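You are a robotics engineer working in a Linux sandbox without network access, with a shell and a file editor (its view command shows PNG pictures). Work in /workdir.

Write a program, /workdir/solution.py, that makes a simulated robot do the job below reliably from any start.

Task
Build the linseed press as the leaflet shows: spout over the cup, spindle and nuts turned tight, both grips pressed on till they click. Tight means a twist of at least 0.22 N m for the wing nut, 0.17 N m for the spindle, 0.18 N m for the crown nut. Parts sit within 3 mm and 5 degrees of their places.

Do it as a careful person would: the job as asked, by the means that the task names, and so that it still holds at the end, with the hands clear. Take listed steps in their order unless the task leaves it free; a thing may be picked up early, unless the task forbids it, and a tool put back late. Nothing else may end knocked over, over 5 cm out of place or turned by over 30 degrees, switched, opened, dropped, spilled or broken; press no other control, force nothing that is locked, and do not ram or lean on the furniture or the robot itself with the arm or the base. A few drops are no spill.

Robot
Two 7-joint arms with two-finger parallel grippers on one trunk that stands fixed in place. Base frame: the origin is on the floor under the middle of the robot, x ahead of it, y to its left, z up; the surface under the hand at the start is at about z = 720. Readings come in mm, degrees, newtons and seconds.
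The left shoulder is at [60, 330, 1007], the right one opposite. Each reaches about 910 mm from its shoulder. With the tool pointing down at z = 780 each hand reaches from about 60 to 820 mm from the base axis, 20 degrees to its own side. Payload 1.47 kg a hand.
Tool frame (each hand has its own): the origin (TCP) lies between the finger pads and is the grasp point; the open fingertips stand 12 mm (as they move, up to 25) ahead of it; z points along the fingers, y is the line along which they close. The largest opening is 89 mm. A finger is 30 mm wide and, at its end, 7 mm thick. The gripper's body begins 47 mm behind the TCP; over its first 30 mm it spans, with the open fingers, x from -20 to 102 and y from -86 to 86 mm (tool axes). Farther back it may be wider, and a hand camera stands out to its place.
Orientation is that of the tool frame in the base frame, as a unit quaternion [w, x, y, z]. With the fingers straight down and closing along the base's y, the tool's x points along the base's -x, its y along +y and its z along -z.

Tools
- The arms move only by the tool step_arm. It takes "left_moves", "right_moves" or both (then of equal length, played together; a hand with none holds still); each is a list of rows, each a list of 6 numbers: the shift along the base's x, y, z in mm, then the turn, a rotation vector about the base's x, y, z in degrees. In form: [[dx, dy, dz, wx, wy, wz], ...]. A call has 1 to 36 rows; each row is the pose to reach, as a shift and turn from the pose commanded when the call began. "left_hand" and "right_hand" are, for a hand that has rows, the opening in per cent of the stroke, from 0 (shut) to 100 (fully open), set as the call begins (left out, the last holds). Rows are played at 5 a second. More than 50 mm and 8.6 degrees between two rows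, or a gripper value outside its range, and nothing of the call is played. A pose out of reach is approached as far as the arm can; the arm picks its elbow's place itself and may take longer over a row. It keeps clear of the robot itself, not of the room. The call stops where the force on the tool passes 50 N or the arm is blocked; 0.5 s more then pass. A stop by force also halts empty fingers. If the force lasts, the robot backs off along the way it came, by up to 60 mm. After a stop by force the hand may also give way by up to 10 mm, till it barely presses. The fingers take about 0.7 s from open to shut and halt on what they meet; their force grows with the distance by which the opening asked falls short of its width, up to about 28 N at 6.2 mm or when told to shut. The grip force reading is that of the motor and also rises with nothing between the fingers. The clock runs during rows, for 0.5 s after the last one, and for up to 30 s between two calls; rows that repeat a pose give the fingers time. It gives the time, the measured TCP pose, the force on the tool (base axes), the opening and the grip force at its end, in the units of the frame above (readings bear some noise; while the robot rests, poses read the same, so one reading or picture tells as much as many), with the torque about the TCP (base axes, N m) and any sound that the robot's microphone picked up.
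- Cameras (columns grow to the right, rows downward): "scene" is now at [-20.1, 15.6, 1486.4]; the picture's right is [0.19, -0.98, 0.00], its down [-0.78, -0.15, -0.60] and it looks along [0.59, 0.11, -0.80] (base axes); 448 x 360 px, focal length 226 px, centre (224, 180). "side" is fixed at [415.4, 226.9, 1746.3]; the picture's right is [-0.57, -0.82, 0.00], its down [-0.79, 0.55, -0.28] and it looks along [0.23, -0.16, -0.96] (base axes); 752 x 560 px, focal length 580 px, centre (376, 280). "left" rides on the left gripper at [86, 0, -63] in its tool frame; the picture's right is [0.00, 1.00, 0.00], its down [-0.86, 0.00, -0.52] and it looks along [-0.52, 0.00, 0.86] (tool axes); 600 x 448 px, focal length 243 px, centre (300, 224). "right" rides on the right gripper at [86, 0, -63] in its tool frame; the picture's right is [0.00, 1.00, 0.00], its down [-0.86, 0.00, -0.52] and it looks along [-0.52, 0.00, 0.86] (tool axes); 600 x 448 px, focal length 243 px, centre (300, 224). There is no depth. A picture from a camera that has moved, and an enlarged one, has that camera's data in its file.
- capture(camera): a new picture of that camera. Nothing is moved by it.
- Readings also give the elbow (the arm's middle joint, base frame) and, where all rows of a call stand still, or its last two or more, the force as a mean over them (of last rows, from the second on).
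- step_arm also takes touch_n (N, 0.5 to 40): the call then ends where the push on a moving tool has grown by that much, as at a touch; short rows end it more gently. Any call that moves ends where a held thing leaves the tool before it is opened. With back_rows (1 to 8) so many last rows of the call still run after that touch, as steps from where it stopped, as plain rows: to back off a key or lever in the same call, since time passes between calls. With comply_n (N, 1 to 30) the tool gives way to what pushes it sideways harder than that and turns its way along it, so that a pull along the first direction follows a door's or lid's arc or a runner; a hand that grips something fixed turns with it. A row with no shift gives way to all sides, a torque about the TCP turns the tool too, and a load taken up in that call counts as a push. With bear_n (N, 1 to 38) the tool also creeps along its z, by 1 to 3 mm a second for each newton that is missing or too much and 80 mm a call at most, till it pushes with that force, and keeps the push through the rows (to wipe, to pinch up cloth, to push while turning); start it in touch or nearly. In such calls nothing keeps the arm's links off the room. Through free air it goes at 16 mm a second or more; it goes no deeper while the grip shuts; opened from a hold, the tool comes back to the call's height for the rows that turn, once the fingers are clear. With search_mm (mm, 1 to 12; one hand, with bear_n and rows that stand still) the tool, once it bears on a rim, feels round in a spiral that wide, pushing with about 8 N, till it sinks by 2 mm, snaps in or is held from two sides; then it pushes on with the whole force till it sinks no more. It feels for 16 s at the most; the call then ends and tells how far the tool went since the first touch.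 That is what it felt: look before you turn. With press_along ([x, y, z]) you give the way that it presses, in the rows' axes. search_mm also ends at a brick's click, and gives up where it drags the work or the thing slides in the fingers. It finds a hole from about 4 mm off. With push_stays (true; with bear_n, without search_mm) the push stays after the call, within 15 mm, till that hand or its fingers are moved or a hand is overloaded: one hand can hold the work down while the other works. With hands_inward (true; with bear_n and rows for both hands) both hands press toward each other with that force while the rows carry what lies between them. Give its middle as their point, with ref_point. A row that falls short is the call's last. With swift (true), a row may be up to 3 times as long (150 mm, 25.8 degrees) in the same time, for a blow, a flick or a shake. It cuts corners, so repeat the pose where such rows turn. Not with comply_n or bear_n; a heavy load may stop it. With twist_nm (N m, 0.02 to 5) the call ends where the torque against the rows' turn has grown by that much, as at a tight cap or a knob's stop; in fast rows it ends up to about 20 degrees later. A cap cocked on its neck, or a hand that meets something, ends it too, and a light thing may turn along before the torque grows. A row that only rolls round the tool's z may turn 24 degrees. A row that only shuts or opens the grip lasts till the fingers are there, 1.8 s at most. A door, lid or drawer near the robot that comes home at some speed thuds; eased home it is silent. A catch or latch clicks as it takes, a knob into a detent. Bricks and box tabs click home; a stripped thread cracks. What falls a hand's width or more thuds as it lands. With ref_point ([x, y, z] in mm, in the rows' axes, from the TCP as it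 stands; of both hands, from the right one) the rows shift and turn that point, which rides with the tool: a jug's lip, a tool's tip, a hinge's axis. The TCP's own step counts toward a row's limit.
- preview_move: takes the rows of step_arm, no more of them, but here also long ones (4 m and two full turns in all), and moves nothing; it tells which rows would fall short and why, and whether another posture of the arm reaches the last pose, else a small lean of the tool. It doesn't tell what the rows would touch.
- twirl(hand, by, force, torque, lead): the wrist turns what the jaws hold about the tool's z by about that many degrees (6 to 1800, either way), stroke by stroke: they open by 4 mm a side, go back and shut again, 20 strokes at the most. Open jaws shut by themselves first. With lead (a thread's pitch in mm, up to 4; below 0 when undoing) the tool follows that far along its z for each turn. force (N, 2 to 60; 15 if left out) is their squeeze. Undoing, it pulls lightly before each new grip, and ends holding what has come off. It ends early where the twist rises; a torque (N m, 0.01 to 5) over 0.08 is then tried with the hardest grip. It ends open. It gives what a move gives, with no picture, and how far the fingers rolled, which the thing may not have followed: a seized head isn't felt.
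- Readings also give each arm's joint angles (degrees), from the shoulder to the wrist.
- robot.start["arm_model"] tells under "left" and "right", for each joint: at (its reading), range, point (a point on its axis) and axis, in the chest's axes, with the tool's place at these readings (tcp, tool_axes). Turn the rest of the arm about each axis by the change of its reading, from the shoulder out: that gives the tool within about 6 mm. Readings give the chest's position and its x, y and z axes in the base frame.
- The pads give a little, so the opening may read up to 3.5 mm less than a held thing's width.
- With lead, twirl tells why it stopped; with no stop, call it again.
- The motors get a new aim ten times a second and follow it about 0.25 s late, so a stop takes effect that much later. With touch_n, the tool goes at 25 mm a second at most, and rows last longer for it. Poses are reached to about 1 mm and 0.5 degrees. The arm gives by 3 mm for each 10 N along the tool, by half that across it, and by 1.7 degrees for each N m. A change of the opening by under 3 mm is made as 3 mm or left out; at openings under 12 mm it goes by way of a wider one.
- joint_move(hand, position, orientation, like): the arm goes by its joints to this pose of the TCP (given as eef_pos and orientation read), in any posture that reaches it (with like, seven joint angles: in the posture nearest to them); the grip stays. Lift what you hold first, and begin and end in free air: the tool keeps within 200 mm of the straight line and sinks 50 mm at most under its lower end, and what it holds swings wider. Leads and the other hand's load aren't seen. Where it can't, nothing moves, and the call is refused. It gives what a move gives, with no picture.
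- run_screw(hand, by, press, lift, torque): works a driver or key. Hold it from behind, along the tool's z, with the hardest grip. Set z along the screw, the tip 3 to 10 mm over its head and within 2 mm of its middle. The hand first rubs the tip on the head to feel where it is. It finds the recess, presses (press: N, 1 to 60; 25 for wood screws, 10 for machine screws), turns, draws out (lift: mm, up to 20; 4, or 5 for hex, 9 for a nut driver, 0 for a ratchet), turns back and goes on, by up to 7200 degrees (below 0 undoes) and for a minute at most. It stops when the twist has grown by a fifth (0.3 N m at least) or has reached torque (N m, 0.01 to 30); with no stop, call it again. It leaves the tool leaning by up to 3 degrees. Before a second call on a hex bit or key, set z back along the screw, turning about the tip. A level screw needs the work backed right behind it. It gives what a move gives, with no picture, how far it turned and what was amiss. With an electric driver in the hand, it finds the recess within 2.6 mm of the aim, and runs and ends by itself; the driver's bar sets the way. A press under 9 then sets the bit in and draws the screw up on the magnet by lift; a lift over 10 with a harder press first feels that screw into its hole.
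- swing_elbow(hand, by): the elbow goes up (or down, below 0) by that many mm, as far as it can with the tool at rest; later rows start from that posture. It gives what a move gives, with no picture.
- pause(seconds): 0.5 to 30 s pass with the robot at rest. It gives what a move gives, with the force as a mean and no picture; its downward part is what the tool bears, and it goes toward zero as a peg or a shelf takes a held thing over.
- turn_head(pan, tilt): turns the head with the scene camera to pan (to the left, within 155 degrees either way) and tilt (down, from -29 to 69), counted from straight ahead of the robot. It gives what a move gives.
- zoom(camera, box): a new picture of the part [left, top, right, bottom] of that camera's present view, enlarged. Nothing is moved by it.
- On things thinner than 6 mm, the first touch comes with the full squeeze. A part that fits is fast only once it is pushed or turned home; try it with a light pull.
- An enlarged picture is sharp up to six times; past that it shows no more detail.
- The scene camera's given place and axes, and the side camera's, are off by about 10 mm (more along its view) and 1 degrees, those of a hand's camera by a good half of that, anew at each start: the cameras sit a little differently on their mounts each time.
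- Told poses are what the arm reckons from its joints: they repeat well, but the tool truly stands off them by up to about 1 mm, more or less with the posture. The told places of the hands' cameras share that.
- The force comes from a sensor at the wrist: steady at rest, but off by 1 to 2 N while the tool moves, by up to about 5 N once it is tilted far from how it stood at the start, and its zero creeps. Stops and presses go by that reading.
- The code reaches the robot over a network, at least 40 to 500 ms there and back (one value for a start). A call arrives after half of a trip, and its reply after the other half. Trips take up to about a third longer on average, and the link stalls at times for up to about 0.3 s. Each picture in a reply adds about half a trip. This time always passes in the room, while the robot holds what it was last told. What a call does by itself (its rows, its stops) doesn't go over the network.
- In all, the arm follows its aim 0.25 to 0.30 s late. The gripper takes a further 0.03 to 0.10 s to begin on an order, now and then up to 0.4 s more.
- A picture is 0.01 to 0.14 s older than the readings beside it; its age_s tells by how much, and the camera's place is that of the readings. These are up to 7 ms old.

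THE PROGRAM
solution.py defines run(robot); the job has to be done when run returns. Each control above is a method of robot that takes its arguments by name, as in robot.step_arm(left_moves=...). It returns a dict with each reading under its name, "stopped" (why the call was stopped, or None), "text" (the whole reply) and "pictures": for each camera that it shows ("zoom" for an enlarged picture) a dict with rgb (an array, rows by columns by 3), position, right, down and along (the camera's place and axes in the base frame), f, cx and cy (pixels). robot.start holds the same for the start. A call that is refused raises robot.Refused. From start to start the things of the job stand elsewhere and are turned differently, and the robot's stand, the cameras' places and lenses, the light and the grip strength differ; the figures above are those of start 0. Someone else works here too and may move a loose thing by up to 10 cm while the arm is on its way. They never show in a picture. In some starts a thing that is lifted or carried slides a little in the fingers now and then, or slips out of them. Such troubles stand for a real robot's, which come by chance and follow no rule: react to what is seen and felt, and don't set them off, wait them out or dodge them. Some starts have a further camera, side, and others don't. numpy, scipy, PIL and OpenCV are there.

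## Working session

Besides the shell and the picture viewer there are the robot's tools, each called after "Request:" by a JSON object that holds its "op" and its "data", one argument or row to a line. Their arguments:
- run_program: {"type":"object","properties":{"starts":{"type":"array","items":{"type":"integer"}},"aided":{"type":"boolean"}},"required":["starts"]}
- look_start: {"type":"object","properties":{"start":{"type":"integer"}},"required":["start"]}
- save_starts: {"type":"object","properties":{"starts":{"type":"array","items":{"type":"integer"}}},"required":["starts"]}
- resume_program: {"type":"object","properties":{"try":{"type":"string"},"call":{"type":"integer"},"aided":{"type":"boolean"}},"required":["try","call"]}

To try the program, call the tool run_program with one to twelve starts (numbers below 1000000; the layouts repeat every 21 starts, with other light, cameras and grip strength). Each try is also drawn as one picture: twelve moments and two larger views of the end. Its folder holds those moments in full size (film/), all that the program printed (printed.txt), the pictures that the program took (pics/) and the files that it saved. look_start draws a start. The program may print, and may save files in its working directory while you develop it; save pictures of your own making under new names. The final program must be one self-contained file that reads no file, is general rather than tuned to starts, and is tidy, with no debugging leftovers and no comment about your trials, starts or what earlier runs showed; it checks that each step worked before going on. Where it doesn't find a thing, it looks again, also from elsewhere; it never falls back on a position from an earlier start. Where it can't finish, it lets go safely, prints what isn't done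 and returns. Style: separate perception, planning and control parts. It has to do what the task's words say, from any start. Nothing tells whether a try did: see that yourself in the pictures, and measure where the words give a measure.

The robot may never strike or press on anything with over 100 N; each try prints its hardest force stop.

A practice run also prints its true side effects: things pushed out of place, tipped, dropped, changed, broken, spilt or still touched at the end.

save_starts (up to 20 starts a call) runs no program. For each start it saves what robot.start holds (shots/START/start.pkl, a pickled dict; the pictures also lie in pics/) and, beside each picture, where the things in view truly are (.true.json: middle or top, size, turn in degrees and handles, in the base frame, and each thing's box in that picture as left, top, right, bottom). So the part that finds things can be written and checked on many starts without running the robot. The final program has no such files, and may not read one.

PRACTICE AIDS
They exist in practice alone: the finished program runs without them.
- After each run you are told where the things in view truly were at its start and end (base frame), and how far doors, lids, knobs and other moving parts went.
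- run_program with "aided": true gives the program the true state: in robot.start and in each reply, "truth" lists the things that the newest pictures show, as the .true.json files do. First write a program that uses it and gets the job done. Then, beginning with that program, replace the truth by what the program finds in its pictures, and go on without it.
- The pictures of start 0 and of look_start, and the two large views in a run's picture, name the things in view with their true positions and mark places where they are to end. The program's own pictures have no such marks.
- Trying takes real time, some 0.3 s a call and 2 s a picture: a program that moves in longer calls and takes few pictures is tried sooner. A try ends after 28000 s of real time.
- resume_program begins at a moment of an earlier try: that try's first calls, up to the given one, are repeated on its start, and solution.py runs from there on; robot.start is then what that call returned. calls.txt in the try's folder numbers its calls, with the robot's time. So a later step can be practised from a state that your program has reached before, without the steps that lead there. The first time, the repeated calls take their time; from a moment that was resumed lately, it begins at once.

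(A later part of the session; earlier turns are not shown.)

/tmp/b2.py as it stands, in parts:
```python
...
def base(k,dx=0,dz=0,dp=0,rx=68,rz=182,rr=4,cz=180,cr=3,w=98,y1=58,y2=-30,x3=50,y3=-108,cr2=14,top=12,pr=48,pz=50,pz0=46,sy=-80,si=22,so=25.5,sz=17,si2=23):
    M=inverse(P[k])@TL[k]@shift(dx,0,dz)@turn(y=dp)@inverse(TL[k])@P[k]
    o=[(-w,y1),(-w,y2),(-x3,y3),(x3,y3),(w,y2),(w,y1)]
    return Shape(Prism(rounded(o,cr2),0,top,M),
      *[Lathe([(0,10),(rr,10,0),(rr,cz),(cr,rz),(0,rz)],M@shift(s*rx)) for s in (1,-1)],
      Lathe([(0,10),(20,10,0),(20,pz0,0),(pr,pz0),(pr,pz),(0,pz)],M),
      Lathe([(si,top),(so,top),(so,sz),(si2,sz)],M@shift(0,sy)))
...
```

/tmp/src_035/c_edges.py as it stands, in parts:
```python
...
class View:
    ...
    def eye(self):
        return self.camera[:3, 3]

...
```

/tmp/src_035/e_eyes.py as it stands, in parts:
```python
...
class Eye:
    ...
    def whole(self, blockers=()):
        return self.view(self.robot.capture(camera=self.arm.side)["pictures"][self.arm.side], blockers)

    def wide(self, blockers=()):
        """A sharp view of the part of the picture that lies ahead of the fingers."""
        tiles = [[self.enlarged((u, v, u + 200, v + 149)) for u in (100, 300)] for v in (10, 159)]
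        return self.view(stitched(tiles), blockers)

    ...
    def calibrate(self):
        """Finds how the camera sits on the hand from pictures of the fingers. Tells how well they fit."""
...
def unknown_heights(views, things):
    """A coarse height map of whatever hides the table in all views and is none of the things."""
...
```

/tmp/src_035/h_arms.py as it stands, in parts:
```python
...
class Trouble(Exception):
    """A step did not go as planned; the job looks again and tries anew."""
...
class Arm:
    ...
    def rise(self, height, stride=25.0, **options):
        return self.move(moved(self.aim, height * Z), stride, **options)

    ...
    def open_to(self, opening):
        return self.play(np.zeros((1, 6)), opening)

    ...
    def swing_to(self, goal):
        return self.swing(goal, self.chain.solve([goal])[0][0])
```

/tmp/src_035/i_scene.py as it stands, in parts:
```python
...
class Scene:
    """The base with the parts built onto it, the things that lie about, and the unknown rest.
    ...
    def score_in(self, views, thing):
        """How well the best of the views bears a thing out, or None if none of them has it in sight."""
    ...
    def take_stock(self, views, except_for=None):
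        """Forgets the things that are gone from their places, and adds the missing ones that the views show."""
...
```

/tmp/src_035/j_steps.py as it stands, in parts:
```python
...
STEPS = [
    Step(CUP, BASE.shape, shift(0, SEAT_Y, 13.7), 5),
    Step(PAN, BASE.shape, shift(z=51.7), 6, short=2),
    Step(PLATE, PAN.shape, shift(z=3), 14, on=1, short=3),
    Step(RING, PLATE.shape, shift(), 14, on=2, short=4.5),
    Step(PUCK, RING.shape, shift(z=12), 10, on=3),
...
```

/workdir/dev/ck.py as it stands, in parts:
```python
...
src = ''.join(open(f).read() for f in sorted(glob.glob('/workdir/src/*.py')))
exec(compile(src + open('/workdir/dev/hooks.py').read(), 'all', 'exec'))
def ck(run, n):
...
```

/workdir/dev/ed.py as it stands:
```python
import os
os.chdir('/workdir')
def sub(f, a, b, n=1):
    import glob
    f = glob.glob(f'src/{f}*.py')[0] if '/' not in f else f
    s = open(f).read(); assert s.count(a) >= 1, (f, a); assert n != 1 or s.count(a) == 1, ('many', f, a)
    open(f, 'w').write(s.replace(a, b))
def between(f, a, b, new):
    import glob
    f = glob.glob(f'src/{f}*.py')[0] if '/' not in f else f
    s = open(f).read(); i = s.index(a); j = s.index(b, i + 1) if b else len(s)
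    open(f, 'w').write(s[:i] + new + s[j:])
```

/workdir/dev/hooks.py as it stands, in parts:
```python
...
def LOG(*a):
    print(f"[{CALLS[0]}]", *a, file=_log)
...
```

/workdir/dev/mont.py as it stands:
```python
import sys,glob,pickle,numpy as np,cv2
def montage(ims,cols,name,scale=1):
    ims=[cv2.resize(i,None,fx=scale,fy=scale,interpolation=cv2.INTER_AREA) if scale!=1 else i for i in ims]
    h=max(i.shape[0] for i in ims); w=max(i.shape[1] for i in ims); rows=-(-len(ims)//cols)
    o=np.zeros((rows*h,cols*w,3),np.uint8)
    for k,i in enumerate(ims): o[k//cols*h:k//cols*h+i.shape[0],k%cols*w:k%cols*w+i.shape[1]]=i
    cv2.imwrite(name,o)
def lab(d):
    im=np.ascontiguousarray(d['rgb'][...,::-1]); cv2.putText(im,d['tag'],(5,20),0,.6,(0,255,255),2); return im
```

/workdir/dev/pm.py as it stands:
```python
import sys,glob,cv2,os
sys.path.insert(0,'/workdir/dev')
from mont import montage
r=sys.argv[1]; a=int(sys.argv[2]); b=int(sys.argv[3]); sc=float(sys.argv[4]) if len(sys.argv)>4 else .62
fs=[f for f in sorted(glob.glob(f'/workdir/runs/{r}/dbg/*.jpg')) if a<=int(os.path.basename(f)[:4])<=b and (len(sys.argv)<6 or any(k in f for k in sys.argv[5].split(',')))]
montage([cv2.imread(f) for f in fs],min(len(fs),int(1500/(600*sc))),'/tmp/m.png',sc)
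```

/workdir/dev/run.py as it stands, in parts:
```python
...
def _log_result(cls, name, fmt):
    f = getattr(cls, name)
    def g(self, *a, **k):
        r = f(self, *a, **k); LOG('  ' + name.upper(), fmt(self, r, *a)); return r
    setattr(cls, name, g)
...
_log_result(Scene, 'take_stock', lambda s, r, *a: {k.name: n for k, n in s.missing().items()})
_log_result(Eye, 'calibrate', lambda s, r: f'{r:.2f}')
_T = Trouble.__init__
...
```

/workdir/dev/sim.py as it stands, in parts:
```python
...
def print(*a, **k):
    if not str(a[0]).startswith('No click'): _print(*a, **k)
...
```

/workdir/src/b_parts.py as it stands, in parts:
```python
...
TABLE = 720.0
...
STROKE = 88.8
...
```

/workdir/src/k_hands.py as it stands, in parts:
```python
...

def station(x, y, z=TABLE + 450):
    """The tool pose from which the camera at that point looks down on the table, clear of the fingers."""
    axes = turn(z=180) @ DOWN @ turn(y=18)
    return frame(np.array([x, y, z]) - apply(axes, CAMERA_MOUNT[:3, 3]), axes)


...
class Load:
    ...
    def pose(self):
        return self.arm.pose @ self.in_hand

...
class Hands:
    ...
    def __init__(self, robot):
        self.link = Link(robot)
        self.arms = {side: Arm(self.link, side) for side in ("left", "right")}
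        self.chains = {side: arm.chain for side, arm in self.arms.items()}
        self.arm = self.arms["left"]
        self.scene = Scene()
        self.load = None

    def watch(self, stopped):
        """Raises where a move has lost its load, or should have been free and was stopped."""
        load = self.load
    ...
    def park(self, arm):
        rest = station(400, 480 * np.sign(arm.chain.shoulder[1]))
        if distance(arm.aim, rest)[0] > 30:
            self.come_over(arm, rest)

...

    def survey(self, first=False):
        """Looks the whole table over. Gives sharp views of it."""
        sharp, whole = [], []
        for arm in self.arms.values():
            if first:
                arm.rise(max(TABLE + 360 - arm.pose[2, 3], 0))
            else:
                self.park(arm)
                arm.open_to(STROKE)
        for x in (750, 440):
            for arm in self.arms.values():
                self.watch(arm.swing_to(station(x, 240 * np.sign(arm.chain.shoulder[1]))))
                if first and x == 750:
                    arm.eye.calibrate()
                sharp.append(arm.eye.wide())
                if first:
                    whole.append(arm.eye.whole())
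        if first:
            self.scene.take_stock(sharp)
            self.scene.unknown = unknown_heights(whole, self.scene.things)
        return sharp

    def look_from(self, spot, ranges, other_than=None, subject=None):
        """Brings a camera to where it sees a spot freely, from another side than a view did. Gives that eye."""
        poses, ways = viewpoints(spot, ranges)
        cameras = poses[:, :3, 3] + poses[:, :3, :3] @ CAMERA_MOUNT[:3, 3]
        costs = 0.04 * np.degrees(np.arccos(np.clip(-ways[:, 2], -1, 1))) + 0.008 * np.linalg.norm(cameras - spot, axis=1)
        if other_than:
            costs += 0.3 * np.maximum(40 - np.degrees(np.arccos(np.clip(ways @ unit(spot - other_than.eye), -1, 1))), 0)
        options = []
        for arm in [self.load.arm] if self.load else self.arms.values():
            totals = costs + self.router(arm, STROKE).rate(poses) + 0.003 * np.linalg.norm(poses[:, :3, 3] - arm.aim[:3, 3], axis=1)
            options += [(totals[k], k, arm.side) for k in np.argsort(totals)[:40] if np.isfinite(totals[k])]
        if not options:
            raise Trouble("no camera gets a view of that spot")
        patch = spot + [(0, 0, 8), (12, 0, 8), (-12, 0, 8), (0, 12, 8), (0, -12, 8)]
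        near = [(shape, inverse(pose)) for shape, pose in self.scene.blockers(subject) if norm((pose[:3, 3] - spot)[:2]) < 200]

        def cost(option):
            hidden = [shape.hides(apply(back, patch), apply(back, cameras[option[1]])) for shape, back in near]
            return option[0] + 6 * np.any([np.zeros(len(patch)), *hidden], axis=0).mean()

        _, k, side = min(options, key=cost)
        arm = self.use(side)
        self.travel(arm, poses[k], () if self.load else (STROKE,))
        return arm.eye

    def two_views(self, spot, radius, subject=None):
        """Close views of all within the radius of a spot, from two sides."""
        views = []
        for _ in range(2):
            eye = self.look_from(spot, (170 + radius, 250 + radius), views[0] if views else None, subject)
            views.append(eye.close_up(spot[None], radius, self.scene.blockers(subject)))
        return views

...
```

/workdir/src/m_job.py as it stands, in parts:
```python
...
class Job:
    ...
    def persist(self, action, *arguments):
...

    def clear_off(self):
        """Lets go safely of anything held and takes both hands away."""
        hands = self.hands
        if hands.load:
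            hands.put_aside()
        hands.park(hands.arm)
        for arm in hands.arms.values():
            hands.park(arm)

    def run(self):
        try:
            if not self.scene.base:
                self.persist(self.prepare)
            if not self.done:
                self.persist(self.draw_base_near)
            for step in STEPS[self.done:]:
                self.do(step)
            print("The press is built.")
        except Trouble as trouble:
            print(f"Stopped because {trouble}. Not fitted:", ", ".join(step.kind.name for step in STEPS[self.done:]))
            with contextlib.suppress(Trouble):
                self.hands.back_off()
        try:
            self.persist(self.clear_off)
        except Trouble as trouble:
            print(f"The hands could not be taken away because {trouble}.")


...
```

```bash
cd /workdir; python3 - <<'E'
exec(open('dev/ed.py').read())
between('k_', '    def survey(self, first=False):', '    def look_from(', '''    def survey(self, first=False):
        """Looks the whole table over, each time from a little elsewhere. Gives sharp views of it."""
        sharp, whole, (ahead, aside) = [], [], SURVEY_SHIFTS[self.surveys % len(SURVEY_SHIFTS)]
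        self.surveys += 1
        for arm in self.arms.values():
            if first:
                arm.rise(max(TABLE + 360 - arm.pose[2, 3], 0))
            else:
                self.park(arm)
                arm.open_to(STROKE)
        for x in (750, 440):
            for arm in self.arms.values():
                self.watch(arm.swing_to(station(x + ahead, (240 + aside) * np.sign(arm.chain.shoulder[1]))))
                if first and x == 750 and arm.eye.calibrate() < 0.55 and self.surveys < 3:
                    raise Trouble("the fingers are not clearly seen")
                sharp.append(arm.eye.wide())
                if first:
                    whole.append(arm.eye.whole())
        if first:
            self.scene.take_stock(sharp)
            self.scene.unknown = unknown_heights(whole, self.scene.things)
        return sharp

''')
sub('k_', '''def station(x, y''', '''SURVEY_SHIFTS = ((0, 0), (-50, 70), (-25, -45))


def station(x, y''')
sub('k_', '''        self.load = None

    def watch''', '''        self.load = None
        self.surveys = 0

    def watch''')
sub('m_', '''    def clear_off(self):''', '''    def look_over(self):
        """Looks at the finished press from two sides, and names the parts that are in sight but not in their places."""
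        scene = self.scene
        views = self.hands.two_views(scene.base.pose[:3, 3] + 120 * Z, 170, scene.base)
        amiss = [thing.kind.name for thing in scene.built if (scene.score_in(views, thing) or 1) < 0.35]
        print("Not seen in place at the end: " + ", ".join(amiss) if amiss else "The press is built.")

    def clear_off(self):''')
sub('m_', '''            print("The press is built.")
        except Trouble as trouble:
            print(f"Stopped because {trouble}. Not fitted:", ", ".join(step.kind.name for step in STEPS[self.done:]))
''', '''            self.persist(self.look_over)
        except Trouble as trouble:
            left = ", ".join(step.kind.name for step in STEPS[self.done:])
            print(f"Stopped because {trouble}. Not fitted: {left or 'nothing'}.")
''')
sub('dev/hooks.py', "_log_result(Eye,", "_log_result(Scene, 'score_in', lambda s, r, v, t: f'{t.kind.name} {r and round(r, 2)}') if False else None\n_si = Scene.score_in\ndef _si2(self, views, thing):\n    r = _si(self, views, thing)\n    if thing in self.built: LOG('  FINAL', thing.kind.name, r and round(r, 2))\n    return r\nScene.score_in = _si2\n_log_result(Eye,")
E
./mk '{"troubles":8}'; cat /tmp/s1.txt | tail -n 1 | cut -c1-300
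```

```text
9 27s ['move_aside16:bar']
Traceback (most recent call last):
  File "<stdin>", line 52, in <module>
  File "<string>", line 6, in sub
AssertionError: ('dev/hooks.py', '_log_result(Eye,')
```

Request:
{"op": "run_program", "data": {
  "starts": [27,29,30,32,33,23,13,14,15,16,17,18],
  "aided": true
}}

```text
start 27: the program ran to its end; ended at 1777 s after 957 calls; force stops 1, the hardest at 50 N; side effects: none; picture: runs/036_start27/film.png
truly, at the start (base frame, mm): press base middle [600.0, -39.0, 811.0], turned -94.0 degrees; catch cup middle [569.0, 198.0, 736.0], turned 138.0 degrees; drip pan middle [757.0, 150.0, 729.0], turned 30.0 degrees; drain plate middle [492.0, 274.0, 726.0], turned 106.0 degrees; cage ring middle [411.0, 326.0, 731.0], turned -64.0 degrees; cage ring middle [684.0, 305.0, 731.0], turned -79.0 degrees; cage ring middle [786.0, -26.0, 731.0], turned 25.0 degrees; linseed puck middle [713.0, -193.0, 732.0], turned 2.0 degrees; press piston middle [502.0, -328.0, 738.0], turned -14.0 degrees; crosshead middle [916.0, -244.0, 732.0], turned 112.0 degrees; pillar middle [647.0, -194.0, 794.0], turned -91.0 degrees; thick washer middle [565.0, -374.0, 723.0], turned -154.0 degrees; pillar middle [645.0, -314.0, 794.0], turned -91.0 degrees; thick washer middle [477.0, -59.0, 723.0], turned 97.0 degrees; turning bar middle [579.0, -262.0, 734.0], turned -84.0 degrees; wing nut middle [364.0, -40.0, 730.0], turned -142.0 degrees
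truly, at the end (base frame, mm): press base middle [600.0, -39.0, 811.0], turned -94.0 degrees; catch cup middle [546.0, -36.0, 751.0], turned 135.0 degrees; drip pan middle [612.0, -40.0, 781.0], turned -93.0 degrees; drain plate middle [625.0, -40.0, 782.0], turned 88.0 degrees; cage ring middle [625.0, -39.0, 787.0], turned -81.0 degrees; cage ring middle [625.0, -40.0, 805.0], turned -128.0 degrees; cage ring middle [625.0, -40.0, 823.0], turned -24.0 degrees; linseed puck middle [624.0, -39.0, 800.0], turned 103.0 degrees; press piston middle [625.0, -40.0, 830.0], turned 13.0 degrees; crosshead middle [625.0, -40.0, 872.0], turned -94.0 degrees; pillar middle [630.0, 28.0, 797.0], turned -48.0 degrees; thick washer middle [621.0, -108.0, 881.0], turned -127.0 degrees; pillar middle [621.0, -108.0, 797.0], turned -63.0 degrees; thick washer middle [630.0, 27.0, 881.0], turned 102.0 degrees; turning bar middle [625.0, -40.0, 930.0], turned -165.0 degrees; wing nut middle [629.0, 28.0, 894.0], turned -175.0 degrees
The press is built.
done 20 calls 953 cpu 312 wall 2869 ['742:crown nut slipped out']

start 29: the program ran to its end; ended at 1351 s after 822 calls; force stops 0; side effects: none; picture: runs/036_start29/film.png
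truly, at the start (base frame, mm): press base middle [545.0, 106.0, 811.0], turned -89.0 degrees; catch cup middle [683.0, 338.0, 736.0], turned 6.0 degrees; drip pan middle [720.0, 233.0, 729.0], turned 105.0 degrees; drain plate middle [311.0, 102.0, 726.0], turned 12.0 degrees; cage ring middle [697.0, 96.0, 731.0], turned -9.0 degrees; cage ring middle [450.0, 305.0, 731.0], turned 102.0 degrees; cage ring middle [575.0, 337.0, 731.0], turned 102.0 degrees; linseed puck middle [533.0, 432.0, 732.0], turned 25.0 degrees; press piston middle [731.0, 2.0, 738.0], turned 97.0 degrees; crosshead middle [749.0, -175.0, 732.0], turned 88.0 degrees; pillar middle [677.0, -110.0, 794.0], turned -90.0 degrees; thick washer middle [354.0, -209.0, 723.0], turned -84.0 degrees; pillar middle [677.0, -230.0, 794.0], turned -90.0 degrees; thick washer middle [324.0, -90.0, 723.0], turned 164.0 degrees; turning bar middle [547.0, -144.0, 734.0], turned -85.0 degrees; wing nut middle [607.0, -78.0, 730.0], turned 113.0 degrees
truly, at the end (base frame, mm): press base middle [546.0, 106.0, 811.0], turned -89.0 degrees; catch cup middle [492.0, 105.0, 751.0], turned -7.0 degrees; drip pan middle [558.0, 106.0, 781.0], turned -89.0 degrees; drain plate middle [570.0, 106.0, 782.0], turned -2.0 degrees; cage ring middle [570.0, 106.0, 823.0], turned -22.0 degrees; cage ring middle [570.0, 106.0, 805.0], turned 58.0 degrees; cage ring middle [571.0, 106.0, 787.0], turned 58.0 degrees; linseed puck middle [572.0, 106.0, 800.0], turned -3.0 degrees; press piston middle [570.0, 106.0, 830.0], turned 83.0 degrees; crosshead middle [570.0, 107.0, 872.0], turned 91.0 degrees; pillar middle [569.0, 175.0, 797.0], turned -45.0 degrees; thick washer middle [570.0, 175.0, 881.0], turned -40.0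 degrees; pillar middle [572.0, 40.0, 797.0], turned -57.0 degrees; thick washer middle [572.0, 39.0, 881.0], turned -165.0 degrees; turning bar middle [570.0, 107.0, 930.0], turned -47.0 degrees; wing nut middle [569.0, 175.0, 894.0], turned 146.0 degrees
The press is built.
done 20 calls 819 cpu 66 wall 2373 []

start 30: the program ran to its end; ended at 615 s after 369 calls; force stops 1, the hardest at 50 N; side effects: none; picture: runs/036_start30/film.png
truly, at the start (base frame, mm): press base middle [587.0, 45.0, 811.0], turned -90.0 degrees; catch cup middle [585.0, 199.0, 736.0], turned -116.0 degrees; drip pan middle [755.0, 230.0, 729.0], turned -41.0 degrees; drain plate middle [517.0, 275.0, 726.0], turned -5.0 degrees; cage ring middle [661.0, 412.0, 731.0], turned 70.0 degrees; cage ring middle [378.0, 370.0, 731.0], turned 55.0 degrees; cage ring middle [762.0, 408.0, 731.0], turned -123.0 degrees; linseed puck middle [617.0, 293.0, 732.0], turned -39.0 degrees; press piston middle [720.0, 27.0, 738.0], turned -134.0 degrees; crosshead middle [651.0, -191.0, 732.0], turned -81.0 degrees; pillar middle [733.0, -137.0, 794.0], turned -81.0 degrees; thick washer middle [747.0, -75.0, 723.0], turned -157.0 degrees; pillar middle [751.0, -255.0, 794.0], turned -81.0 degrees; thick washer middle [354.0, -317.0, 723.0], turned 148.0 degrees; turning bar middle [783.0, 41.0, 734.0], turned -90.0 degrees; wing nut middle [464.0, -125.0, 730.0], turned -105.0 degrees
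truly, at the end (base frame, mm): press base middle [587.0, 45.0, 811.0], turned -90.0 degrees; catch cup middle [533.0, 45.0, 751.0], turned -116.0 degrees; drip pan middle [600.0, 45.0, 781.0], turned -90.0 degrees; drain plate middle [612.0, 45.0, 782.0], turned -19.0 degrees; cage ring middle [611.0, 45.0, 805.0], turned 27.0 degrees; cage ring middle [610.0, 44.0, 787.0], turned 11.0 degrees; cage ring middle [611.0, 45.0, 823.0], turned 169.0 degrees; linseed puck middle [610.0, 45.0, 800.0], turned -111.0 degrees; press piston middle [611.0, 45.0, 830.0], turned -134.0 degrees; crosshead middle [651.0, -191.0, 732.0], turned -81.0 degrees; pillar middle [612.0, 114.0, 797.0], turned -11.0 degrees; thick washer middle [747.0, -75.0, 723.0], turned -157.0 degrees; pillar middle [751.0, -255.0, 794.0], turned -81.0 degrees; thick washer middle [354.0, -317.0, 723.0], turned 148.0 degrees; turning bar middle [783.0, 41.0, 734.0], turned -90.0 degrees; wing nut middle [464.0, -125.0, 730.0], turned -105.0 degrees
done 9 calls 369 cpu 216 wall 961 ['76:pan slipped out of', '141:ring slipped out of', '183:puck slipped out of', '216:puck slipped out of', '258:ring slipped out of', '276:ring slipped out of', '329:pillar has to be', '367:there is no way', '369:there is no way']

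start 32: the program ran to its end; ended at 1488 s after 939 calls; force stops 0; side effects: none; picture: runs/036_start32/film.png
truly, at the start (base frame, mm): press base middle [580.0, -19.0, 811.0], turned 170.0 degrees; catch cup middle [756.0, 158.0, 736.0], turned 18.0 degrees; drip pan middle [896.0, -154.0, 729.0], turned -86.0 degrees; drain plate middle [382.0, 105.0, 726.0], turned 96.0 degrees; cage ring middle [615.0, 331.0, 731.0], turned -94.0 degrees; cage ring middle [754.0, -88.0, 731.0], turned 153.0 degrees; cage ring middle [701.0, 247.0, 731.0], turned 86.0 degrees; linseed puck middle [530.0, 197.0, 732.0], turned -173.0 degrees; press piston middle [418.0, -250.0, 738.0], turned 67.0 degrees; crosshead middle [652.0, -217.0, 732.0], turned -84.0 degrees; pillar middle [738.0, -231.0, 794.0], turned -96.0 degrees; thick washer middle [629.0, -378.0, 723.0], turned -36.0 degrees; pillar middle [727.0, -350.0, 794.0], turned -96.0 degrees; thick washer middle [511.0, -217.0, 723.0], turned 21.0 degrees; turning bar middle [343.0, -364.0, 734.0], turned 107.0 degrees; wing nut middle [916.0, -259.0, 730.0], turned 133.0 degrees
truly, at the end (base frame, mm): press base middle [580.0, -19.0, 811.0], turned 170.0 degrees; catch cup middle [589.0, 34.0, 751.0], turned -22.0 degrees; drip pan middle [578.0, -32.0, 781.0], turned 170.0 degrees; drain plate middle [576.0, -44.0, 782.0], turned 85.0 degrees; cage ring middle [577.0, -45.0, 787.0], turned -132.0 degrees; cage ring middle [576.0, -44.0, 823.0], turned 158.0 degrees; cage ring middle [576.0, -44.0, 805.0], turned 47.0 degrees; linseed puck middle [577.0, -44.0, 800.0], turned 161.0 degrees; press piston middle [575.0, -43.0, 830.0], turned 87.0 degrees; crosshead middle [576.0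, -44.0, 872.0], turned -10.0 degrees; pillar middle [643.0, -55.0, 797.0], turned -83.0 degrees; thick washer middle [509.0, -32.0, 881.0], turned -56.0 degrees; pillar middle [509.0, -32.0, 797.0], turned -55.0 degrees; thick washer middle [643.0, -55.0, 881.0], turned 19.0 degrees; turning bar middle [576.0, -43.0, 930.0], turned -81.0 degrees; wing nut middle [509.0, -32.0, 894.0], turned 59.0 degrees
The press is built.
done 20 calls 934 cpu 216 wall 2667 []

start 33: the program ran to its end; ended at 1553 s after 869 calls; force stops 0; side effects: none; picture: runs/036_start33/film.png
truly, at the start (base frame, mm): press base middle [704.0, -152.0, 811.0], turned -175.0 degrees; catch cup middle [462.0, 69.0, 736.0], turned -151.0 degrees; drip pan middle [722.0, 60.0, 729.0], turned -142.0 degrees; drain plate middle [360.0, 151.0, 726.0], turned -49.0 degrees; cage ring middle [365.0, -85.0, 731.0], turned 73.0 degrees; cage ring middle [756.0, 249.0, 731.0], turned 57.0 degrees; cage ring middle [479.0, -97.0, 731.0], turned -88.0 degrees; linseed puck middle [527.0, -1.0, 732.0], turned 80.0 degrees; press piston middle [371.0, -280.0, 738.0], turned -65.0 degrees; crosshead middle [653.0, -403.0, 732.0], turned -90.0 degrees; pillar middle [721.0, -336.0, 794.0], turned -91.0 degrees; thick washer middle [450.0, -436.0, 723.0], turned -84.0 degrees; pillar middle [719.0, -456.0, 794.0], turned -91.0 degrees; thick washer middle [479.0, -173.0, 723.0], turned -165.0 degrees; turning bar middle [570.0, -398.0, 734.0], turned 88.0 degrees; wing nut middle [508.0, -311.0, 730.0], turned -166.0 degrees
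truly, at the end (base frame, mm): press base middle [664.0, -168.0, 811.0], turned 180.0 degrees; catch cup middle [665.0, -115.0, 751.0], turned -128.0 degrees; drip pan middle [665.0, -181.0, 781.0], turned 180.0 degrees; drain plate middle [665.0, -193.0, 782.0], turned -78.0 degrees; cage ring middle [665.0, -192.0, 805.0], turned 50.0 degrees; cage ring middle [665.0, -192.0, 823.0], turned -29.0 degrees; cage ring middle [666.0, -193.0, 787.0], turned -99.0 degrees; linseed puck middle [666.0, -193.0, 800.0], turned 79.0 degrees; press piston middle [664.0, -192.0, 830.0], turned -65.0 degrees; crosshead middle [664.0, -193.0, 872.0], turned -1.0 degrees; pillar middle [732.0, -194.0, 797.0], turned -76.0 degrees; thick washer middle [732.0, -194.0, 881.0], turned -66.0 degrees; pillar middle [596.0, -193.0, 797.0], turned -61.0 degrees; thick washer middle [597.0, -192.0, 881.0], turned -166.0 degrees; turning bar middle [664.0, -193.0, 930.0], turned -87.0 degrees; wing nut middle [732.0, -194.0, 894.0], turned 171.0 degrees
The press is built.
done 20 calls 865 cpu 75 wall 2524 ['183:ring slipped out of', '231:ring slipped out of']

start 23: the program ran to its end; ended at 1358 s after 829 calls; force stops 0; side effects: none; picture: runs/036_start23/film.png
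truly, at the start (base frame, mm): press base middle [620.0, 23.0, 811.0], turned -88.0 degrees; catch cup middle [397.0, -22.0, 736.0], turned 139.0 degrees; drip pan middle [575.0, 204.0, 729.0], turned -125.0 degrees; drain plate middle [509.0, 385.0, 726.0], turned 171.0 degrees; cage ring middle [724.0, 203.0, 731.0], turned 148.0 degrees; cage ring middle [618.0, 345.0, 731.0], turned 165.0 degrees; cage ring middle [440.0, 156.0, 731.0], turned 53.0 degrees; linseed puck middle [771.0, 0.0, 732.0], turned 88.0 degrees; press piston middle [532.0, -167.0, 738.0], turned -97.0 degrees; crosshead middle [616.0, -233.0, 732.0], turned -95.0 degrees; pillar middle [709.0, -139.0, 794.0], turned -89.0 degrees; thick washer middle [519.0, -260.0, 723.0], turned -101.0 degrees; pillar middle [711.0, -259.0, 794.0], turned -89.0 degrees; thick washer middle [427.0, -154.0, 723.0], turned -87.0 degrees; turning bar middle [867.0, -228.0, 734.0], turned -160.0 degrees; wing nut middle [306.0, -128.0, 730.0], turned -34.0 degrees
truly, at the end (base frame, mm): press base middle [620.0, 23.0, 811.0], turned -88.0 degrees; catch cup middle [566.0, 21.0, 751.0], turned 111.0 degrees; drip pan middle [633.0, 23.0, 781.0], turned -88.0 degrees; drain plate middle [645.0, 23.0, 782.0], turned 158.0 degrees; cage ring middle [645.0, 24.0, 805.0], turned 120.0 degrees; cage ring middle [645.0, 24.0, 787.0], turned 153.0 degrees; cage ring middle [645.0, 24.0, 823.0], turned 40.0 degrees; linseed puck middle [645.0, 24.0, 800.0], turned 104.0 degrees; press piston middle [644.0, 24.0, 830.0], turned -81.0 degrees; crosshead middle [644.0, 23.0, 872.0], turned -88.0 degrees; pillar middle [641.0, 91.0, 797.0], turned -43.0 degrees; thick washer middle [648.0, -44.0, 881.0], turned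 -84.0 degrees; pillar middle [647.0, -45.0, 797.0], turned -62.0 degrees; thick washer middle [641.0, 92.0, 881.0], turned -56.0 degrees; turning bar middle [644.0, 23.0, 930.0], turned -107.0 degrees; wing nut middle [642.0, 92.0, 894.0], turned -59.0 degrees
The press is built.
done 20 calls 827 cpu 74 wall 2397 []

start 13: the program ran to its end; ended at 2522 s after 1131 calls; force stops 0; side effects: none; picture: runs/036_start13/film.png
truly, at the start (base frame, mm): press base middle [587.0, -55.0, 811.0], turned -90.0 degrees; catch cup middle [526.0, 297.0, 736.0], turned -5.0 degrees; drip pan middle [756.0, 49.0, 729.0], turned -11.0 degrees; drain plate middle [750.0, 329.0, 726.0], turned -3.0 degrees; cage ring middle [457.0, 58.0, 731.0], turned 84.0 degrees; cage ring middle [577.0, 126.0, 731.0], turned -138.0 degrees; cage ring middle [661.0, 261.0, 731.0], turned 160.0 degrees; linseed puck middle [766.0, 234.0, 732.0], turned -5.0 degrees; press piston middle [427.0, -31.0, 738.0], turned -119.0 degrees; crosshead middle [623.0, -253.0, 732.0], turned -75.0 degrees; pillar middle [727.0, -210.0, 794.0], turned -90.0 degrees; thick washer middle [454.0, -276.0, 723.0], turned 80.0 degrees; pillar middle [727.0, -330.0, 794.0], turned -90.0 degrees; thick washer middle [373.0, -381.0, 723.0], turned 140.0 degrees; turning bar middle [838.0, -135.0, 734.0], turned 177.0 degrees; wing nut middle [718.0, -148.0, 730.0], turned -107.0 degrees
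truly, at the end (base frame, mm): press base middle [587.0, -55.0, 811.0], turned -90.0 degrees; catch cup middle [534.0, -55.0, 751.0], turned -19.0 degrees; drip pan middle [601.0, -55.0, 781.0], turned -90.0 degrees; drain plate middle [613.0, -56.0, 782.0], turned -77.0 degrees; cage ring middle [612.0, -55.0, 787.0], turned 70.0 degrees; cage ring middle [611.0, -56.0, 805.0], turned -171.0 degrees; cage ring middle [611.0, -56.0, 823.0], turned 110.0 degrees; linseed puck middle [612.0, -56.0, 800.0], turned 175.0 degrees; press piston middle [610.0, -56.0, 830.0], turned -109.0 degrees; crosshead middle [612.0, -54.0, 872.0], turned -90.0 degrees; pillar middle [612.0, -123.0, 797.0], turned -89.0 degrees; thick washer middle [613.0, -123.0, 881.0], turned 126.0 degrees; pillar middle [612.0, 13.0, 797.0], turned -45.0 degrees; thick washer middle [612.0, 14.0, 881.0], turned -175.0 degrees; turning bar middle [838.0, -135.0, 734.0], turned 177.0 degrees; wing nut middle [612.0, 13.0, 894.0], turned -170.0 degrees
done 14 calls 1131 cpu 1055 wall 3208 ['238:piston slipped out of', '389:wing nut slipped out', '558:wing nut slipped out', '979:there is no way', '1123:there is no way', '1125:there is no way', '1127:there is no way', '1129:there is no way', '1131:there is no way']

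start 14: the program ran to its end; ended at 1365 s after 842 calls; force stops 0; side effects: none; picture: runs/036_start14/film.png
truly, at the start (base frame, mm): press base middle [599.0, -55.0, 811.0], turned -89.0 degrees; catch cup middle [806.0, 120.0, 736.0], turned -16.0 degrees; drip pan middle [770.0, -35.0, 729.0], turned -105.0 degrees; drain plate middle [518.0, 267.0, 726.0], turned 107.0 degrees; cage ring middle [609.0, 366.0, 731.0], turned -45.0 degrees; cage ring middle [591.0, 164.0, 731.0], turned -95.0 degrees; cage ring middle [745.0, 221.0, 731.0], turned -131.0 degrees; linseed puck middle [619.0, 284.0, 732.0], turned -90.0 degrees; press piston middle [835.0, -247.0, 738.0], turned -22.0 degrees; crosshead middle [333.0, -235.0, 732.0], turned -89.0 degrees; pillar middle [702.0, -240.0, 794.0], turned -99.0 degrees; thick washer middle [415.0, -119.0, 723.0], turned 179.0 degrees; pillar middle [684.0, -359.0, 794.0], turned -99.0 degrees; thick washer middle [429.0, -311.0, 723.0], turned 15.0 degrees; turning bar middle [602.0, -260.0, 734.0], turned -100.0 degrees; wing nut middle [726.0, -130.0, 730.0], turned -111.0 degrees
truly, at the end (base frame, mm): press base middle [599.0, -55.0, 811.0], turned -89.0 degrees; catch cup middle [545.0, -56.0, 751.0], turned 165.0 degrees; drip pan middle [612.0, -55.0, 781.0], turned -89.0 degrees; drain plate middle [625.0, -55.0, 782.0], turned 77.0 degrees; cage ring middle [623.0, -55.0, 805.0], turned -91.0 degrees; cage ring middle [624.0, -55.0, 787.0], turned -119.0 degrees; cage ring middle [623.0, -55.0, 823.0], turned -161.0 degrees; linseed puck middle [624.0, -55.0, 800.0], turned -133.0 degrees; press piston middle [623.0, -54.0, 830.0], turned 38.0 degrees; crosshead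 middle [624.0, -55.0, 872.0], turned -89.0 degrees; pillar middle [623.0, 14.0, 797.0], turned -59.0 degrees; thick washer middle [623.0, 14.0, 881.0], turned 164.0 degrees; pillar middle [625.0, -123.0, 797.0], turned -59.0 degrees; thick washer middle [625.0, -122.0, 881.0], turned 30.0 degrees; turning bar middle [623.0, -55.0, 930.0], turned -159.0 degrees; wing nut middle [625.0, -123.0, 894.0], turned 174.0 degrees
The press is built.
done 20 calls 837 cpu 64 wall 2427 []

start 15: the program ran to its end; ended at 1452 s after 905 calls; force stops 0; side effects: none; picture: runs/036_start15/film.png
truly, at the start (base frame, mm): press base middle [584.0, -45.0, 811.0], turned -89.0 degrees; catch cup middle [578.0, 149.0, 736.0], turned -10.0 degrees; drip pan middle [731.0, 155.0, 729.0], turned -36.0 degrees; drain plate middle [387.0, 102.0, 726.0], turned -16.0 degrees; cage ring middle [433.0, -3.0, 731.0], turned 8.0 degrees; cage ring middle [584.0, 253.0, 731.0], turned 47.0 degrees; cage ring middle [726.0, 311.0, 731.0], turned 75.0 degrees; linseed puck middle [772.0, -78.0, 732.0], turned 151.0 degrees; press piston middle [358.0, -298.0, 738.0], turned -173.0 degrees; crosshead middle [366.0, -145.0, 732.0], turned -112.0 degrees; pillar middle [710.0, -215.0, 794.0], turned -80.0 degrees; thick washer middle [638.0, -331.0, 723.0], turned -102.0 degrees; pillar middle [730.0, -334.0, 794.0], turned -80.0 degrees; thick washer middle [469.0, -117.0, 723.0], turned -173.0 degrees; turning bar middle [565.0, -253.0, 734.0], turned 7.0 degrees; wing nut middle [804.0, -194.0, 730.0], turned 82.0 degrees
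truly, at the end (base frame, mm): press base middle [584.0, -45.0, 811.0], turned -89.0 degrees; catch cup middle [530.0, -46.0, 751.0], turned -9.0 degrees; drip pan middle [597.0, -45.0, 781.0], turned -90.0 degrees; drain plate middle [608.0, -44.0, 782.0], turned -31.0 degrees; cage ring middle [608.0, -44.0, 787.0], turned 10.0 degrees; cage ring middle [608.0, -44.0, 805.0], turned 18.0 degrees; cage ring middle [608.0, -45.0, 823.0], turned 10.0 degrees; linseed puck middle [608.0, -44.0, 800.0], turned -43.0 degrees; press piston middle [608.0, -45.0, 830.0], turned -141.0 degrees; crosshead middle [609.0, -45.0, 872.0], turned -89.0 degrees; pillar middle [608.0, 23.0, 797.0], turned -74.0 degrees; thick washer middle [607.0, 23.0, 881.0], turned -59.0 degrees; pillar middle [610.0, -113.0, 797.0], turned -59.0 degrees; thick washer middle [609.0, -113.0, 881.0], turned 174.0 degrees; turning bar middle [609.0, -45.0, 930.0], turned 42.0 degrees; wing nut middle [610.0, -113.0, 894.0], turned 81.0 degrees
The press is built.
done 20 calls 900 cpu 76 wall 2399 ['135:ring slipped out of', '224:ring slipped out of', '317:pillar slipped out of', '332:pillar has moved', '732:crown nut slipped out']

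start 16: the program ran to its end; ended at 1349 s after 834 calls; force stops 0; side effects: none; picture: runs/036_start16/film.png
truly, at the start (base frame, mm): press base middle [537.0, -5.0, 811.0], turned -90.0 degrees; catch cup middle [404.0, 127.0, 736.0], turned 137.0 degrees; drip pan middle [722.0, 116.0, 729.0], turned -173.0 degrees; drain plate middle [413.0, 371.0, 726.0], turned 165.0 degrees; cage ring middle [513.0, 255.0, 731.0], turned 179.0 degrees; cage ring middle [612.0, 236.0, 731.0], turned -82.0 degrees; cage ring middle [643.0, 362.0, 731.0], turned 112.0 degrees; linseed puck middle [344.0, -41.0, 732.0], turned -99.0 degrees; press piston middle [516.0, -260.0, 738.0], turned 44.0 degrees; crosshead middle [397.0, -157.0, 732.0], turned 165.0 degrees; pillar middle [663.0, -154.0, 794.0], turned -102.0 degrees; thick washer middle [417.0, -71.0, 723.0], turned -46.0 degrees; pillar middle [637.0, -271.0, 794.0], turned -102.0 degrees; thick washer middle [297.0, -304.0, 723.0], turned 5.0 degrees; turning bar middle [743.0, -93.0, 734.0], turned 100.0 degrees; wing nut middle [764.0, -249.0, 730.0], turned 140.0 degrees
truly, at the end (base frame, mm): press base middle [537.0, -5.0, 811.0], turned -90.0 degrees; catch cup middle [484.0, -5.0, 751.0], turned 152.0 degrees; drip pan middle [550.0, -5.0, 781.0], turned -90.0 degrees; drain plate middle [562.0, -4.0, 782.0], turned 120.0 degrees; cage ring middle [562.0, -3.0, 823.0], turned 149.0 degrees; cage ring middle [562.0, -4.0, 805.0], turned -112.0 degrees; cage ring middle [563.0, -4.0, 787.0], turned 68.0 degrees; linseed puck middle [562.0, -3.0, 800.0], turned -101.0 degrees; press piston middle [562.0, -4.0, 830.0], turned 59.0 degrees; crosshead middle [562.0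, -5.0, 872.0], turned 90.0 degrees; pillar middle [562.0, 63.0, 797.0], turned -76.0 degrees; thick washer middle [563.0, 63.0, 881.0], turned -29.0 degrees; pillar middle [562.0, -73.0, 797.0], turned -74.0 degrees; thick washer middle [563.0, -73.0, 881.0], turned 29.0 degrees; turning bar middle [562.0, -5.0, 930.0], turned 19.0 degrees; wing nut middle [562.0, 63.0, 894.0], turned -154.0 degrees
The press is built.
done 20 calls 831 cpu 60 wall 2343 ['149:puck slipped out of']

start 17: the program ran to its end; ended at 1500 s after 944 calls; force stops 0; side effects: none; picture: runs/036_start17/film.png
truly, at the start (base frame, mm): press base middle [600.0, -55.0, 811.0], turned 174.0 degrees; catch cup middle [738.0, 244.0, 736.0], turned -47.0 degrees; drip pan middle [735.0, 124.0, 729.0], turned -38.0 degrees; drain plate middle [342.0, 235.0, 726.0], turned 62.0 degrees; cage ring middle [595.0, 260.0, 731.0], turned -31.0 degrees; cage ring middle [771.0, -36.0, 731.0], turned -55.0 degrees; cage ring middle [734.0, 336.0, 731.0], turned 148.0 degrees; linseed puck middle [450.0, 242.0, 732.0], turned 28.0 degrees; press piston middle [430.0, -138.0, 738.0], turned 113.0 degrees; crosshead middle [616.0, -296.0, 732.0], turned -107.0 degrees; pillar middle [736.0, -202.0, 794.0], turned -99.0 degrees; thick washer middle [861.0, -130.0, 723.0], turned -24.0 degrees; pillar middle [717.0, -320.0, 794.0], turned -99.0 degrees; thick washer middle [839.0, -375.0, 723.0], turned -132.0 degrees; turning bar middle [920.0, -277.0, 734.0], turned 110.0 degrees; wing nut middle [822.0, -220.0, 730.0], turned -98.0 degrees
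truly, at the end (base frame, mm): press base middle [600.0, -55.0, 811.0], turned 174.0 degrees; catch cup middle [606.0, -2.0, 751.0], turned -113.0 degrees; drip pan middle [598.0, -67.0, 781.0], turned 174.0 degrees; drain plate middle [597.0, -79.0, 782.0], turned 60.0 degrees; cage ring middle [599.0, -80.0, 805.0], turned -55.0 degrees; cage ring middle [600.0, -80.0, 823.0], turned 23.0 degrees; cage ring middle [598.0, -79.0, 787.0], turned 125.0 degrees; linseed puck middle [598.0, -80.0, 800.0], turned 34.0 degrees; press piston middle [599.0, -80.0, 830.0], turned 105.0 degrees; crosshead middle [597.0, -80.0, 872.0], turned 174.0 degrees; pillar middle [665.0, -87.0, 797.0], turned -80.0 degrees; thick washer middle [529.0, -72.0, 881.0], turned -19.0 degrees; pillar middle [529.0, -72.0, 797.0], turned 102.0 degrees; thick washer middle [665.0, -87.0, 881.0], turned -70.0 degrees; turning bar middle [598.0, -80.0, 930.0], turned -168.0 degrees; wing nut middle [529.0, -72.0, 894.0], turned -94.0 degrees
The press is built.
done 20 calls 940 cpu 96 wall 2655 ['57:grip slipped out of', '215:ring slipped out of', '278:place for ring is', '352:pillar slipped out of']

start 18: the program ran to its end; ended at 1438 s after 878 calls; force stops 0; side effects: none; picture: runs/036_start18/film.png
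truly, at the start (base frame, mm): press base middle [613.0, -1.0, 811.0], turned -89.0 degrees; catch cup middle [508.0, 377.0, 736.0], turned -135.0 degrees; drip pan middle [765.0, 229.0, 729.0], turned -175.0 degrees; drain plate middle [757.0, 112.0, 726.0], turned 93.0 degrees; cage ring middle [429.0, 232.0, 731.0], turned -39.0 degrees; cage ring middle [537.0, 158.0, 731.0], turned 90.0 degrees; cage ring middle [764.0, -53.0, 731.0], turned -82.0 degrees; linseed puck middle [760.0, 347.0, 732.0], turned -135.0 degrees; press piston middle [446.0, -201.0, 738.0], turned 112.0 degrees; crosshead middle [661.0, -210.0, 732.0], turned -89.0 degrees; pillar middle [725.0, -169.0, 794.0], turned -85.0 degrees; thick washer middle [427.0, 27.0, 723.0], turned 91.0 degrees; pillar middle [735.0, -289.0, 794.0], turned -85.0 degrees; thick washer middle [417.0, -52.0, 723.0], turned 152.0 degrees; turning bar middle [545.0, -280.0, 734.0], turned 57.0 degrees; wing nut middle [842.0, -137.0, 730.0], turned 31.0 degrees
truly, at the end (base frame, mm): press base middle [613.0, -1.0, 811.0], turned -89.0 degrees; catch cup middle [560.0, -2.0, 751.0], turned -149.0 degrees; drip pan middle [627.0, -1.0, 781.0], turned -89.0 degrees; drain plate middle [639.0, -2.0, 782.0], turned 110.0 degrees; cage ring middle [640.0, -1.0, 787.0], turned -71.0 degrees; cage ring middle [640.0, 0.0, 805.0], turned 84.0 degrees; cage ring middle [640.0, 0.0, 823.0], turned -43.0 degrees; linseed puck middle [641.0, 0.0, 800.0], turned 148.0 degrees; press piston middle [640.0, 0.0, 830.0], turned 132.0 degrees; crosshead middle [638.0, 0.0, 872.0], turned -89.0 degrees; pillar middle [638.0, 67.0, 797.0], turned -69.0 degrees; thick washer middle [640.0, -69.0, 881.0], turned 77.0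 degrees; pillar middle [640.0, -69.0, 797.0], turned -59.0 degrees; thick washer middle [638.0, 67.0, 881.0], turned 168.0 degrees; turning bar middle [638.0, 0.0, 930.0], turned 65.0 degrees; wing nut middle [639.0, -69.0, 894.0], turned 11.0 degrees
The press is built.
done 20 calls 875 cpu 79 wall 2555 ['198:ring is not where']
```

```bash
cd /workdir; N=60 W=210 ./lg 036_start30 296 369 "TROUBLE|STEP|PLAN|FIT|HINT|STOCK|STOP|heard"; grep -h "STOP" runs/036_start30/log.txt | grep -v "touch\|sank\|twist\|torque" | cut -c1-260 | head -5;  grep -h "STOP" runs/036_start27/log.txt | grep -v "touch\|sank\|twist\|torque" | cut -c1-260 | head -5
```

```text
[297] FIT look_at_press base 0.75 n=597 at [612.4 47. 719.2] d [1.1 1.6 -1.3] w [0. 0. -0.1]
[299] FIT look_in_hand ring 0.72 n=1479 at [610.6 45.6 835.2] d [-0.1 0.1 0.7] w [-0.8 0.9 0.]
[300] FIT line_up ring 0.76 n=1123 at [610.2 44.9 795.8] d [-1. -0.4 2.7] w [0. 0. 0.]
[302] 500.6 s l 9x[0. -0. -13.] {touch_n: 4} -> [611.1 44.6 838.8] F [-0.1 0.1 0.4] w 58.1 [27 36 1 87 -2 56 -16] STOP touch; the commanded pose now lies on the rows line as far along as the tool got stops so f
[306] FIT check ring 0.74 n=1503 at [611.1 45.1 814.] d [-0.1 -0.4 3.] w [0.3 0.1 -0.]
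[306] =========== STEP 7 piston cpu 196 wall 820
[306] PLAN washer 0.2s None
[306] PLAN washer 0.1s None
[306] PLAN washer 0.2s None
[306] PLAN piston 0.5s (left 5.8 lean 10 10 tcp [-3.0 0.0 48.0] w 24 from [719.0 27.0 720.0] to [611.0 45.0 811.0] 0 40.0 36.0)
[311] FIT look_at piston 0.76 n=547 at [719.8 27.7 720.8] d [0.9 0.8 0.8] w [0. 0. 0.]
[318] FIT look_at_press base 0.87 n=596 at [611.1 45.8 720.3] d [-0.2 0.4 -0.2] w [0. 0. -0.1]
[320] FIT look_in_hand piston 0.80 n=312 at [611.6 45.5 853.] d [-0.2 0.2 -0.1] w [-0.1 0.1 -0.]
[321] FIT line_up ring 0.78 n=938 at [611. 45.3 814.4] d [-0.2 -0.1 3.4] w [0. 0. 0.]
[329] FIT check piston 0.75 n=546 at [611. 45.1 812.8] d [-0.2 -0.4 1.6] w [0.2 0.2 -0.]
[329] =========== STEP 8 pillar cpu 198 wall 867
[329] PLAN washer 0.2s None
[329] PLAN washer 0.1s None
[329] PLAN washer 0.2s None
[329] TROUBLE the pillar has to be sought
[338] FIT identify pillar spot [711.25 45.55 720.] NONE
[345] TAKE_STOCK {}
[345] PLAN washer 0.2s None
[345] PLAN washer 0.2s None
[345] PLAN washer 0.2s None
[345] PLAN pillar 1.9s (right 11.8 lean 20 20 tcp [13.0 0.0 137.0] w 20 from [732.0 -136.0 732.0] to [611.0 113.0 734.0] 0 36.0 32.0)
[345] PLAN pillar 1.0s None
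[349] FIT look_at pillar 0.87 n=337 at [732.1 -136.7 731.3] d [0.3 -0.9 -0.7] w [0. 0. 0.]
[349] FIT look_at pillar 0.89 n=337 at [732.1 -136.5 731.8] d [-0. 0. 0.4] w [0.1 0. 0.]
[357] FIT look_at_press base 0.79 n=570 at [611.5 45.1 721.2] d [0.3 -0.3 0.7] w [0. 0. -0.]
[359] FIT look_in_hand pillar 0.89 n=480 at [611.8 114.4 922.1] d [0.3 0.4 0.3] w [0.3 -0.3 -0.]
[360] FIT line_up guide 0.97 n=20 at [611.8 113.5 720.5] d [0.6 0.1 0.] w [0. 0. 0.]
[364] 605.4 s r 7x[-0. 0. -10.] {touch_n: 4} -> [602.2 104.5 871.9] F [-0.3 0.3 -2.2] w 19.8 [37 36 1 89 3 36 -9] STOP touch; the commanded pose now lies on the rows line as far along as the tool got stops so f
[367] FIT check pillar 0.89 n=500 at [611.4 113.3 735.9] d [0.3 -0. 1.7] w [-0. 0.1 -0.]
[367] =========== STEP 9 pillar cpu 209 wall 949
[367] PLAN washer 0.2s None
[367] PLAN washer 0.2s None
[367] PLAN washer 0.1s None
[367] PLAN pillar 0.9s None
[367] PLAN pillar 1.1s None
[367] PLAN pillar 1.1s None
[367] TROUBLE there is no way to take the pillar
[369] PLAN washer 0.1s None
[369] PLAN washer 0.1s None
[369] PLAN washer 0.1s None
[369] PLAN pillar 0.9s None
[369] PLAN pillar 1.0s None
[369] PLAN pillar 1.0s None
[369] TROUBLE there is no way to take the pillar
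[76] 110.0 joint_move l  {'position': [602.7, 45.7, 946.0]} -> [684.3, 108.1, 952.3] F [-1.5, -3.8, 1.4] M [0.33, -0.12, 0.11] w 6.8 [22, 28, 1, 86, -18, 52, -127] STOP (left hand): the held thing left the tool;  heard: thud
[108] 187.4 step_arm l 1x[0. 0. 0. 0. 0. 0.] {'left_hand': 100.0} -> [619.6, 40.5, 795.9] F [0.0, -0.1, -0.1] w 84.7 gf 0.2 [26, 36, 2, 100, 1, 34, -4] STOP in row 1 (left hand): the force on the tool passed its limit at 50 N (the readings are from after the s
[141] 243.9 step_arm l 6x[ 0.  0. 55.  0.  0.  0.]  -> [661.4, 412.6, 796.4] F [-0.1, 0.0, 0.0] w 9.1 [-7, 38, 0, 93, 0, 49, 7] STOP in row 5 (left hand): the held thing left the tool;  stops so far: 1, the hardest at 50 N
[183] 314.6 joint_move l  {'position': [642.1, 212.3, 804.4]} -> [630.8, 250.7, 807.1] F [-0.4, -1.9, 0.0] M [0.16, -0.02, 0.0] w 39.5 [7, 31, 1, 102, 0, 47, -15] STOP (left hand): the held thing left the tool;  stops so far: 1, the hardest at 50 N
[258] 428.4 step_arm l 6x[ 0.  0. 55.  0.  0.  0.]  -> [762.5, 408.4, 800.4] F [-0.2, 0.0, 0.2] w 0.0 [-6, 62, -1, 49, 1, 69, 8] STOP in row 6 (left hand): the held thing left the tool;  stops so far: 1, the hardest at 50 N
[332] 638.3 step_arm r 1x[0. 0. 0. 0. 0. 0.] {'right_hand': 0.0} -> [904.5, -236.6, 769.4] F [-0.4, -0.4, 1.2] M [0.11, 0.11, 0.07] w 0.0 gf 22.7 [9, 79, -3, 40, -41, 23, 60] STOP in row 1 (right hand): the force on the tool passed its limit at 50 N (the readi
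[742] 1409.5 step_arm l 7x[  0.   0. 210.   0.   0.   0.]  -> [655.1, 124.2, 999.8] F [0.1, 0.1, 0.0] w 0.0 [18, 33, 1, 66, -1, 81, 4] STOP in row 7 (left hand): the held thing left the tool;  heard: thud | stops so far: 1, the hardest at 50 N
```

```bash
cd /workdir; python3 dev/pm.py 036_start30 300 369 .5; ls runs/036_start30/dbg | tail -n 22 | tr '\n' ' '
```

```text
0268_identify0_ring.jpg 0268_identify1_ring.jpg 0272_look_at_ring.jpg 0286_identify0_ring.jpg 0286_identify1_ring.jpg 0290_look_at_ring.jpg 0297_look_at_press_base.jpg 0299_look_in_hand_ring.jpg 0300_line_up_ring.jpg 0306_check_ring.jpg 0311_look_at_piston.jpg 0318_look_at_press_base.jpg 0320_look_in_hand_piston.jpg 0321_line_up_ring.jpg 0329_check_piston.jpg 0338_identify0_pillar.jpg 0338_identify1_pillar.jpg 0349_look_at_pillar.jpg 0357_look_at_press_base.jpg 0359_look_in_hand_pillar.jpg 0360_line_up_guide.jpg 0367_check_pillar.jpg 
```

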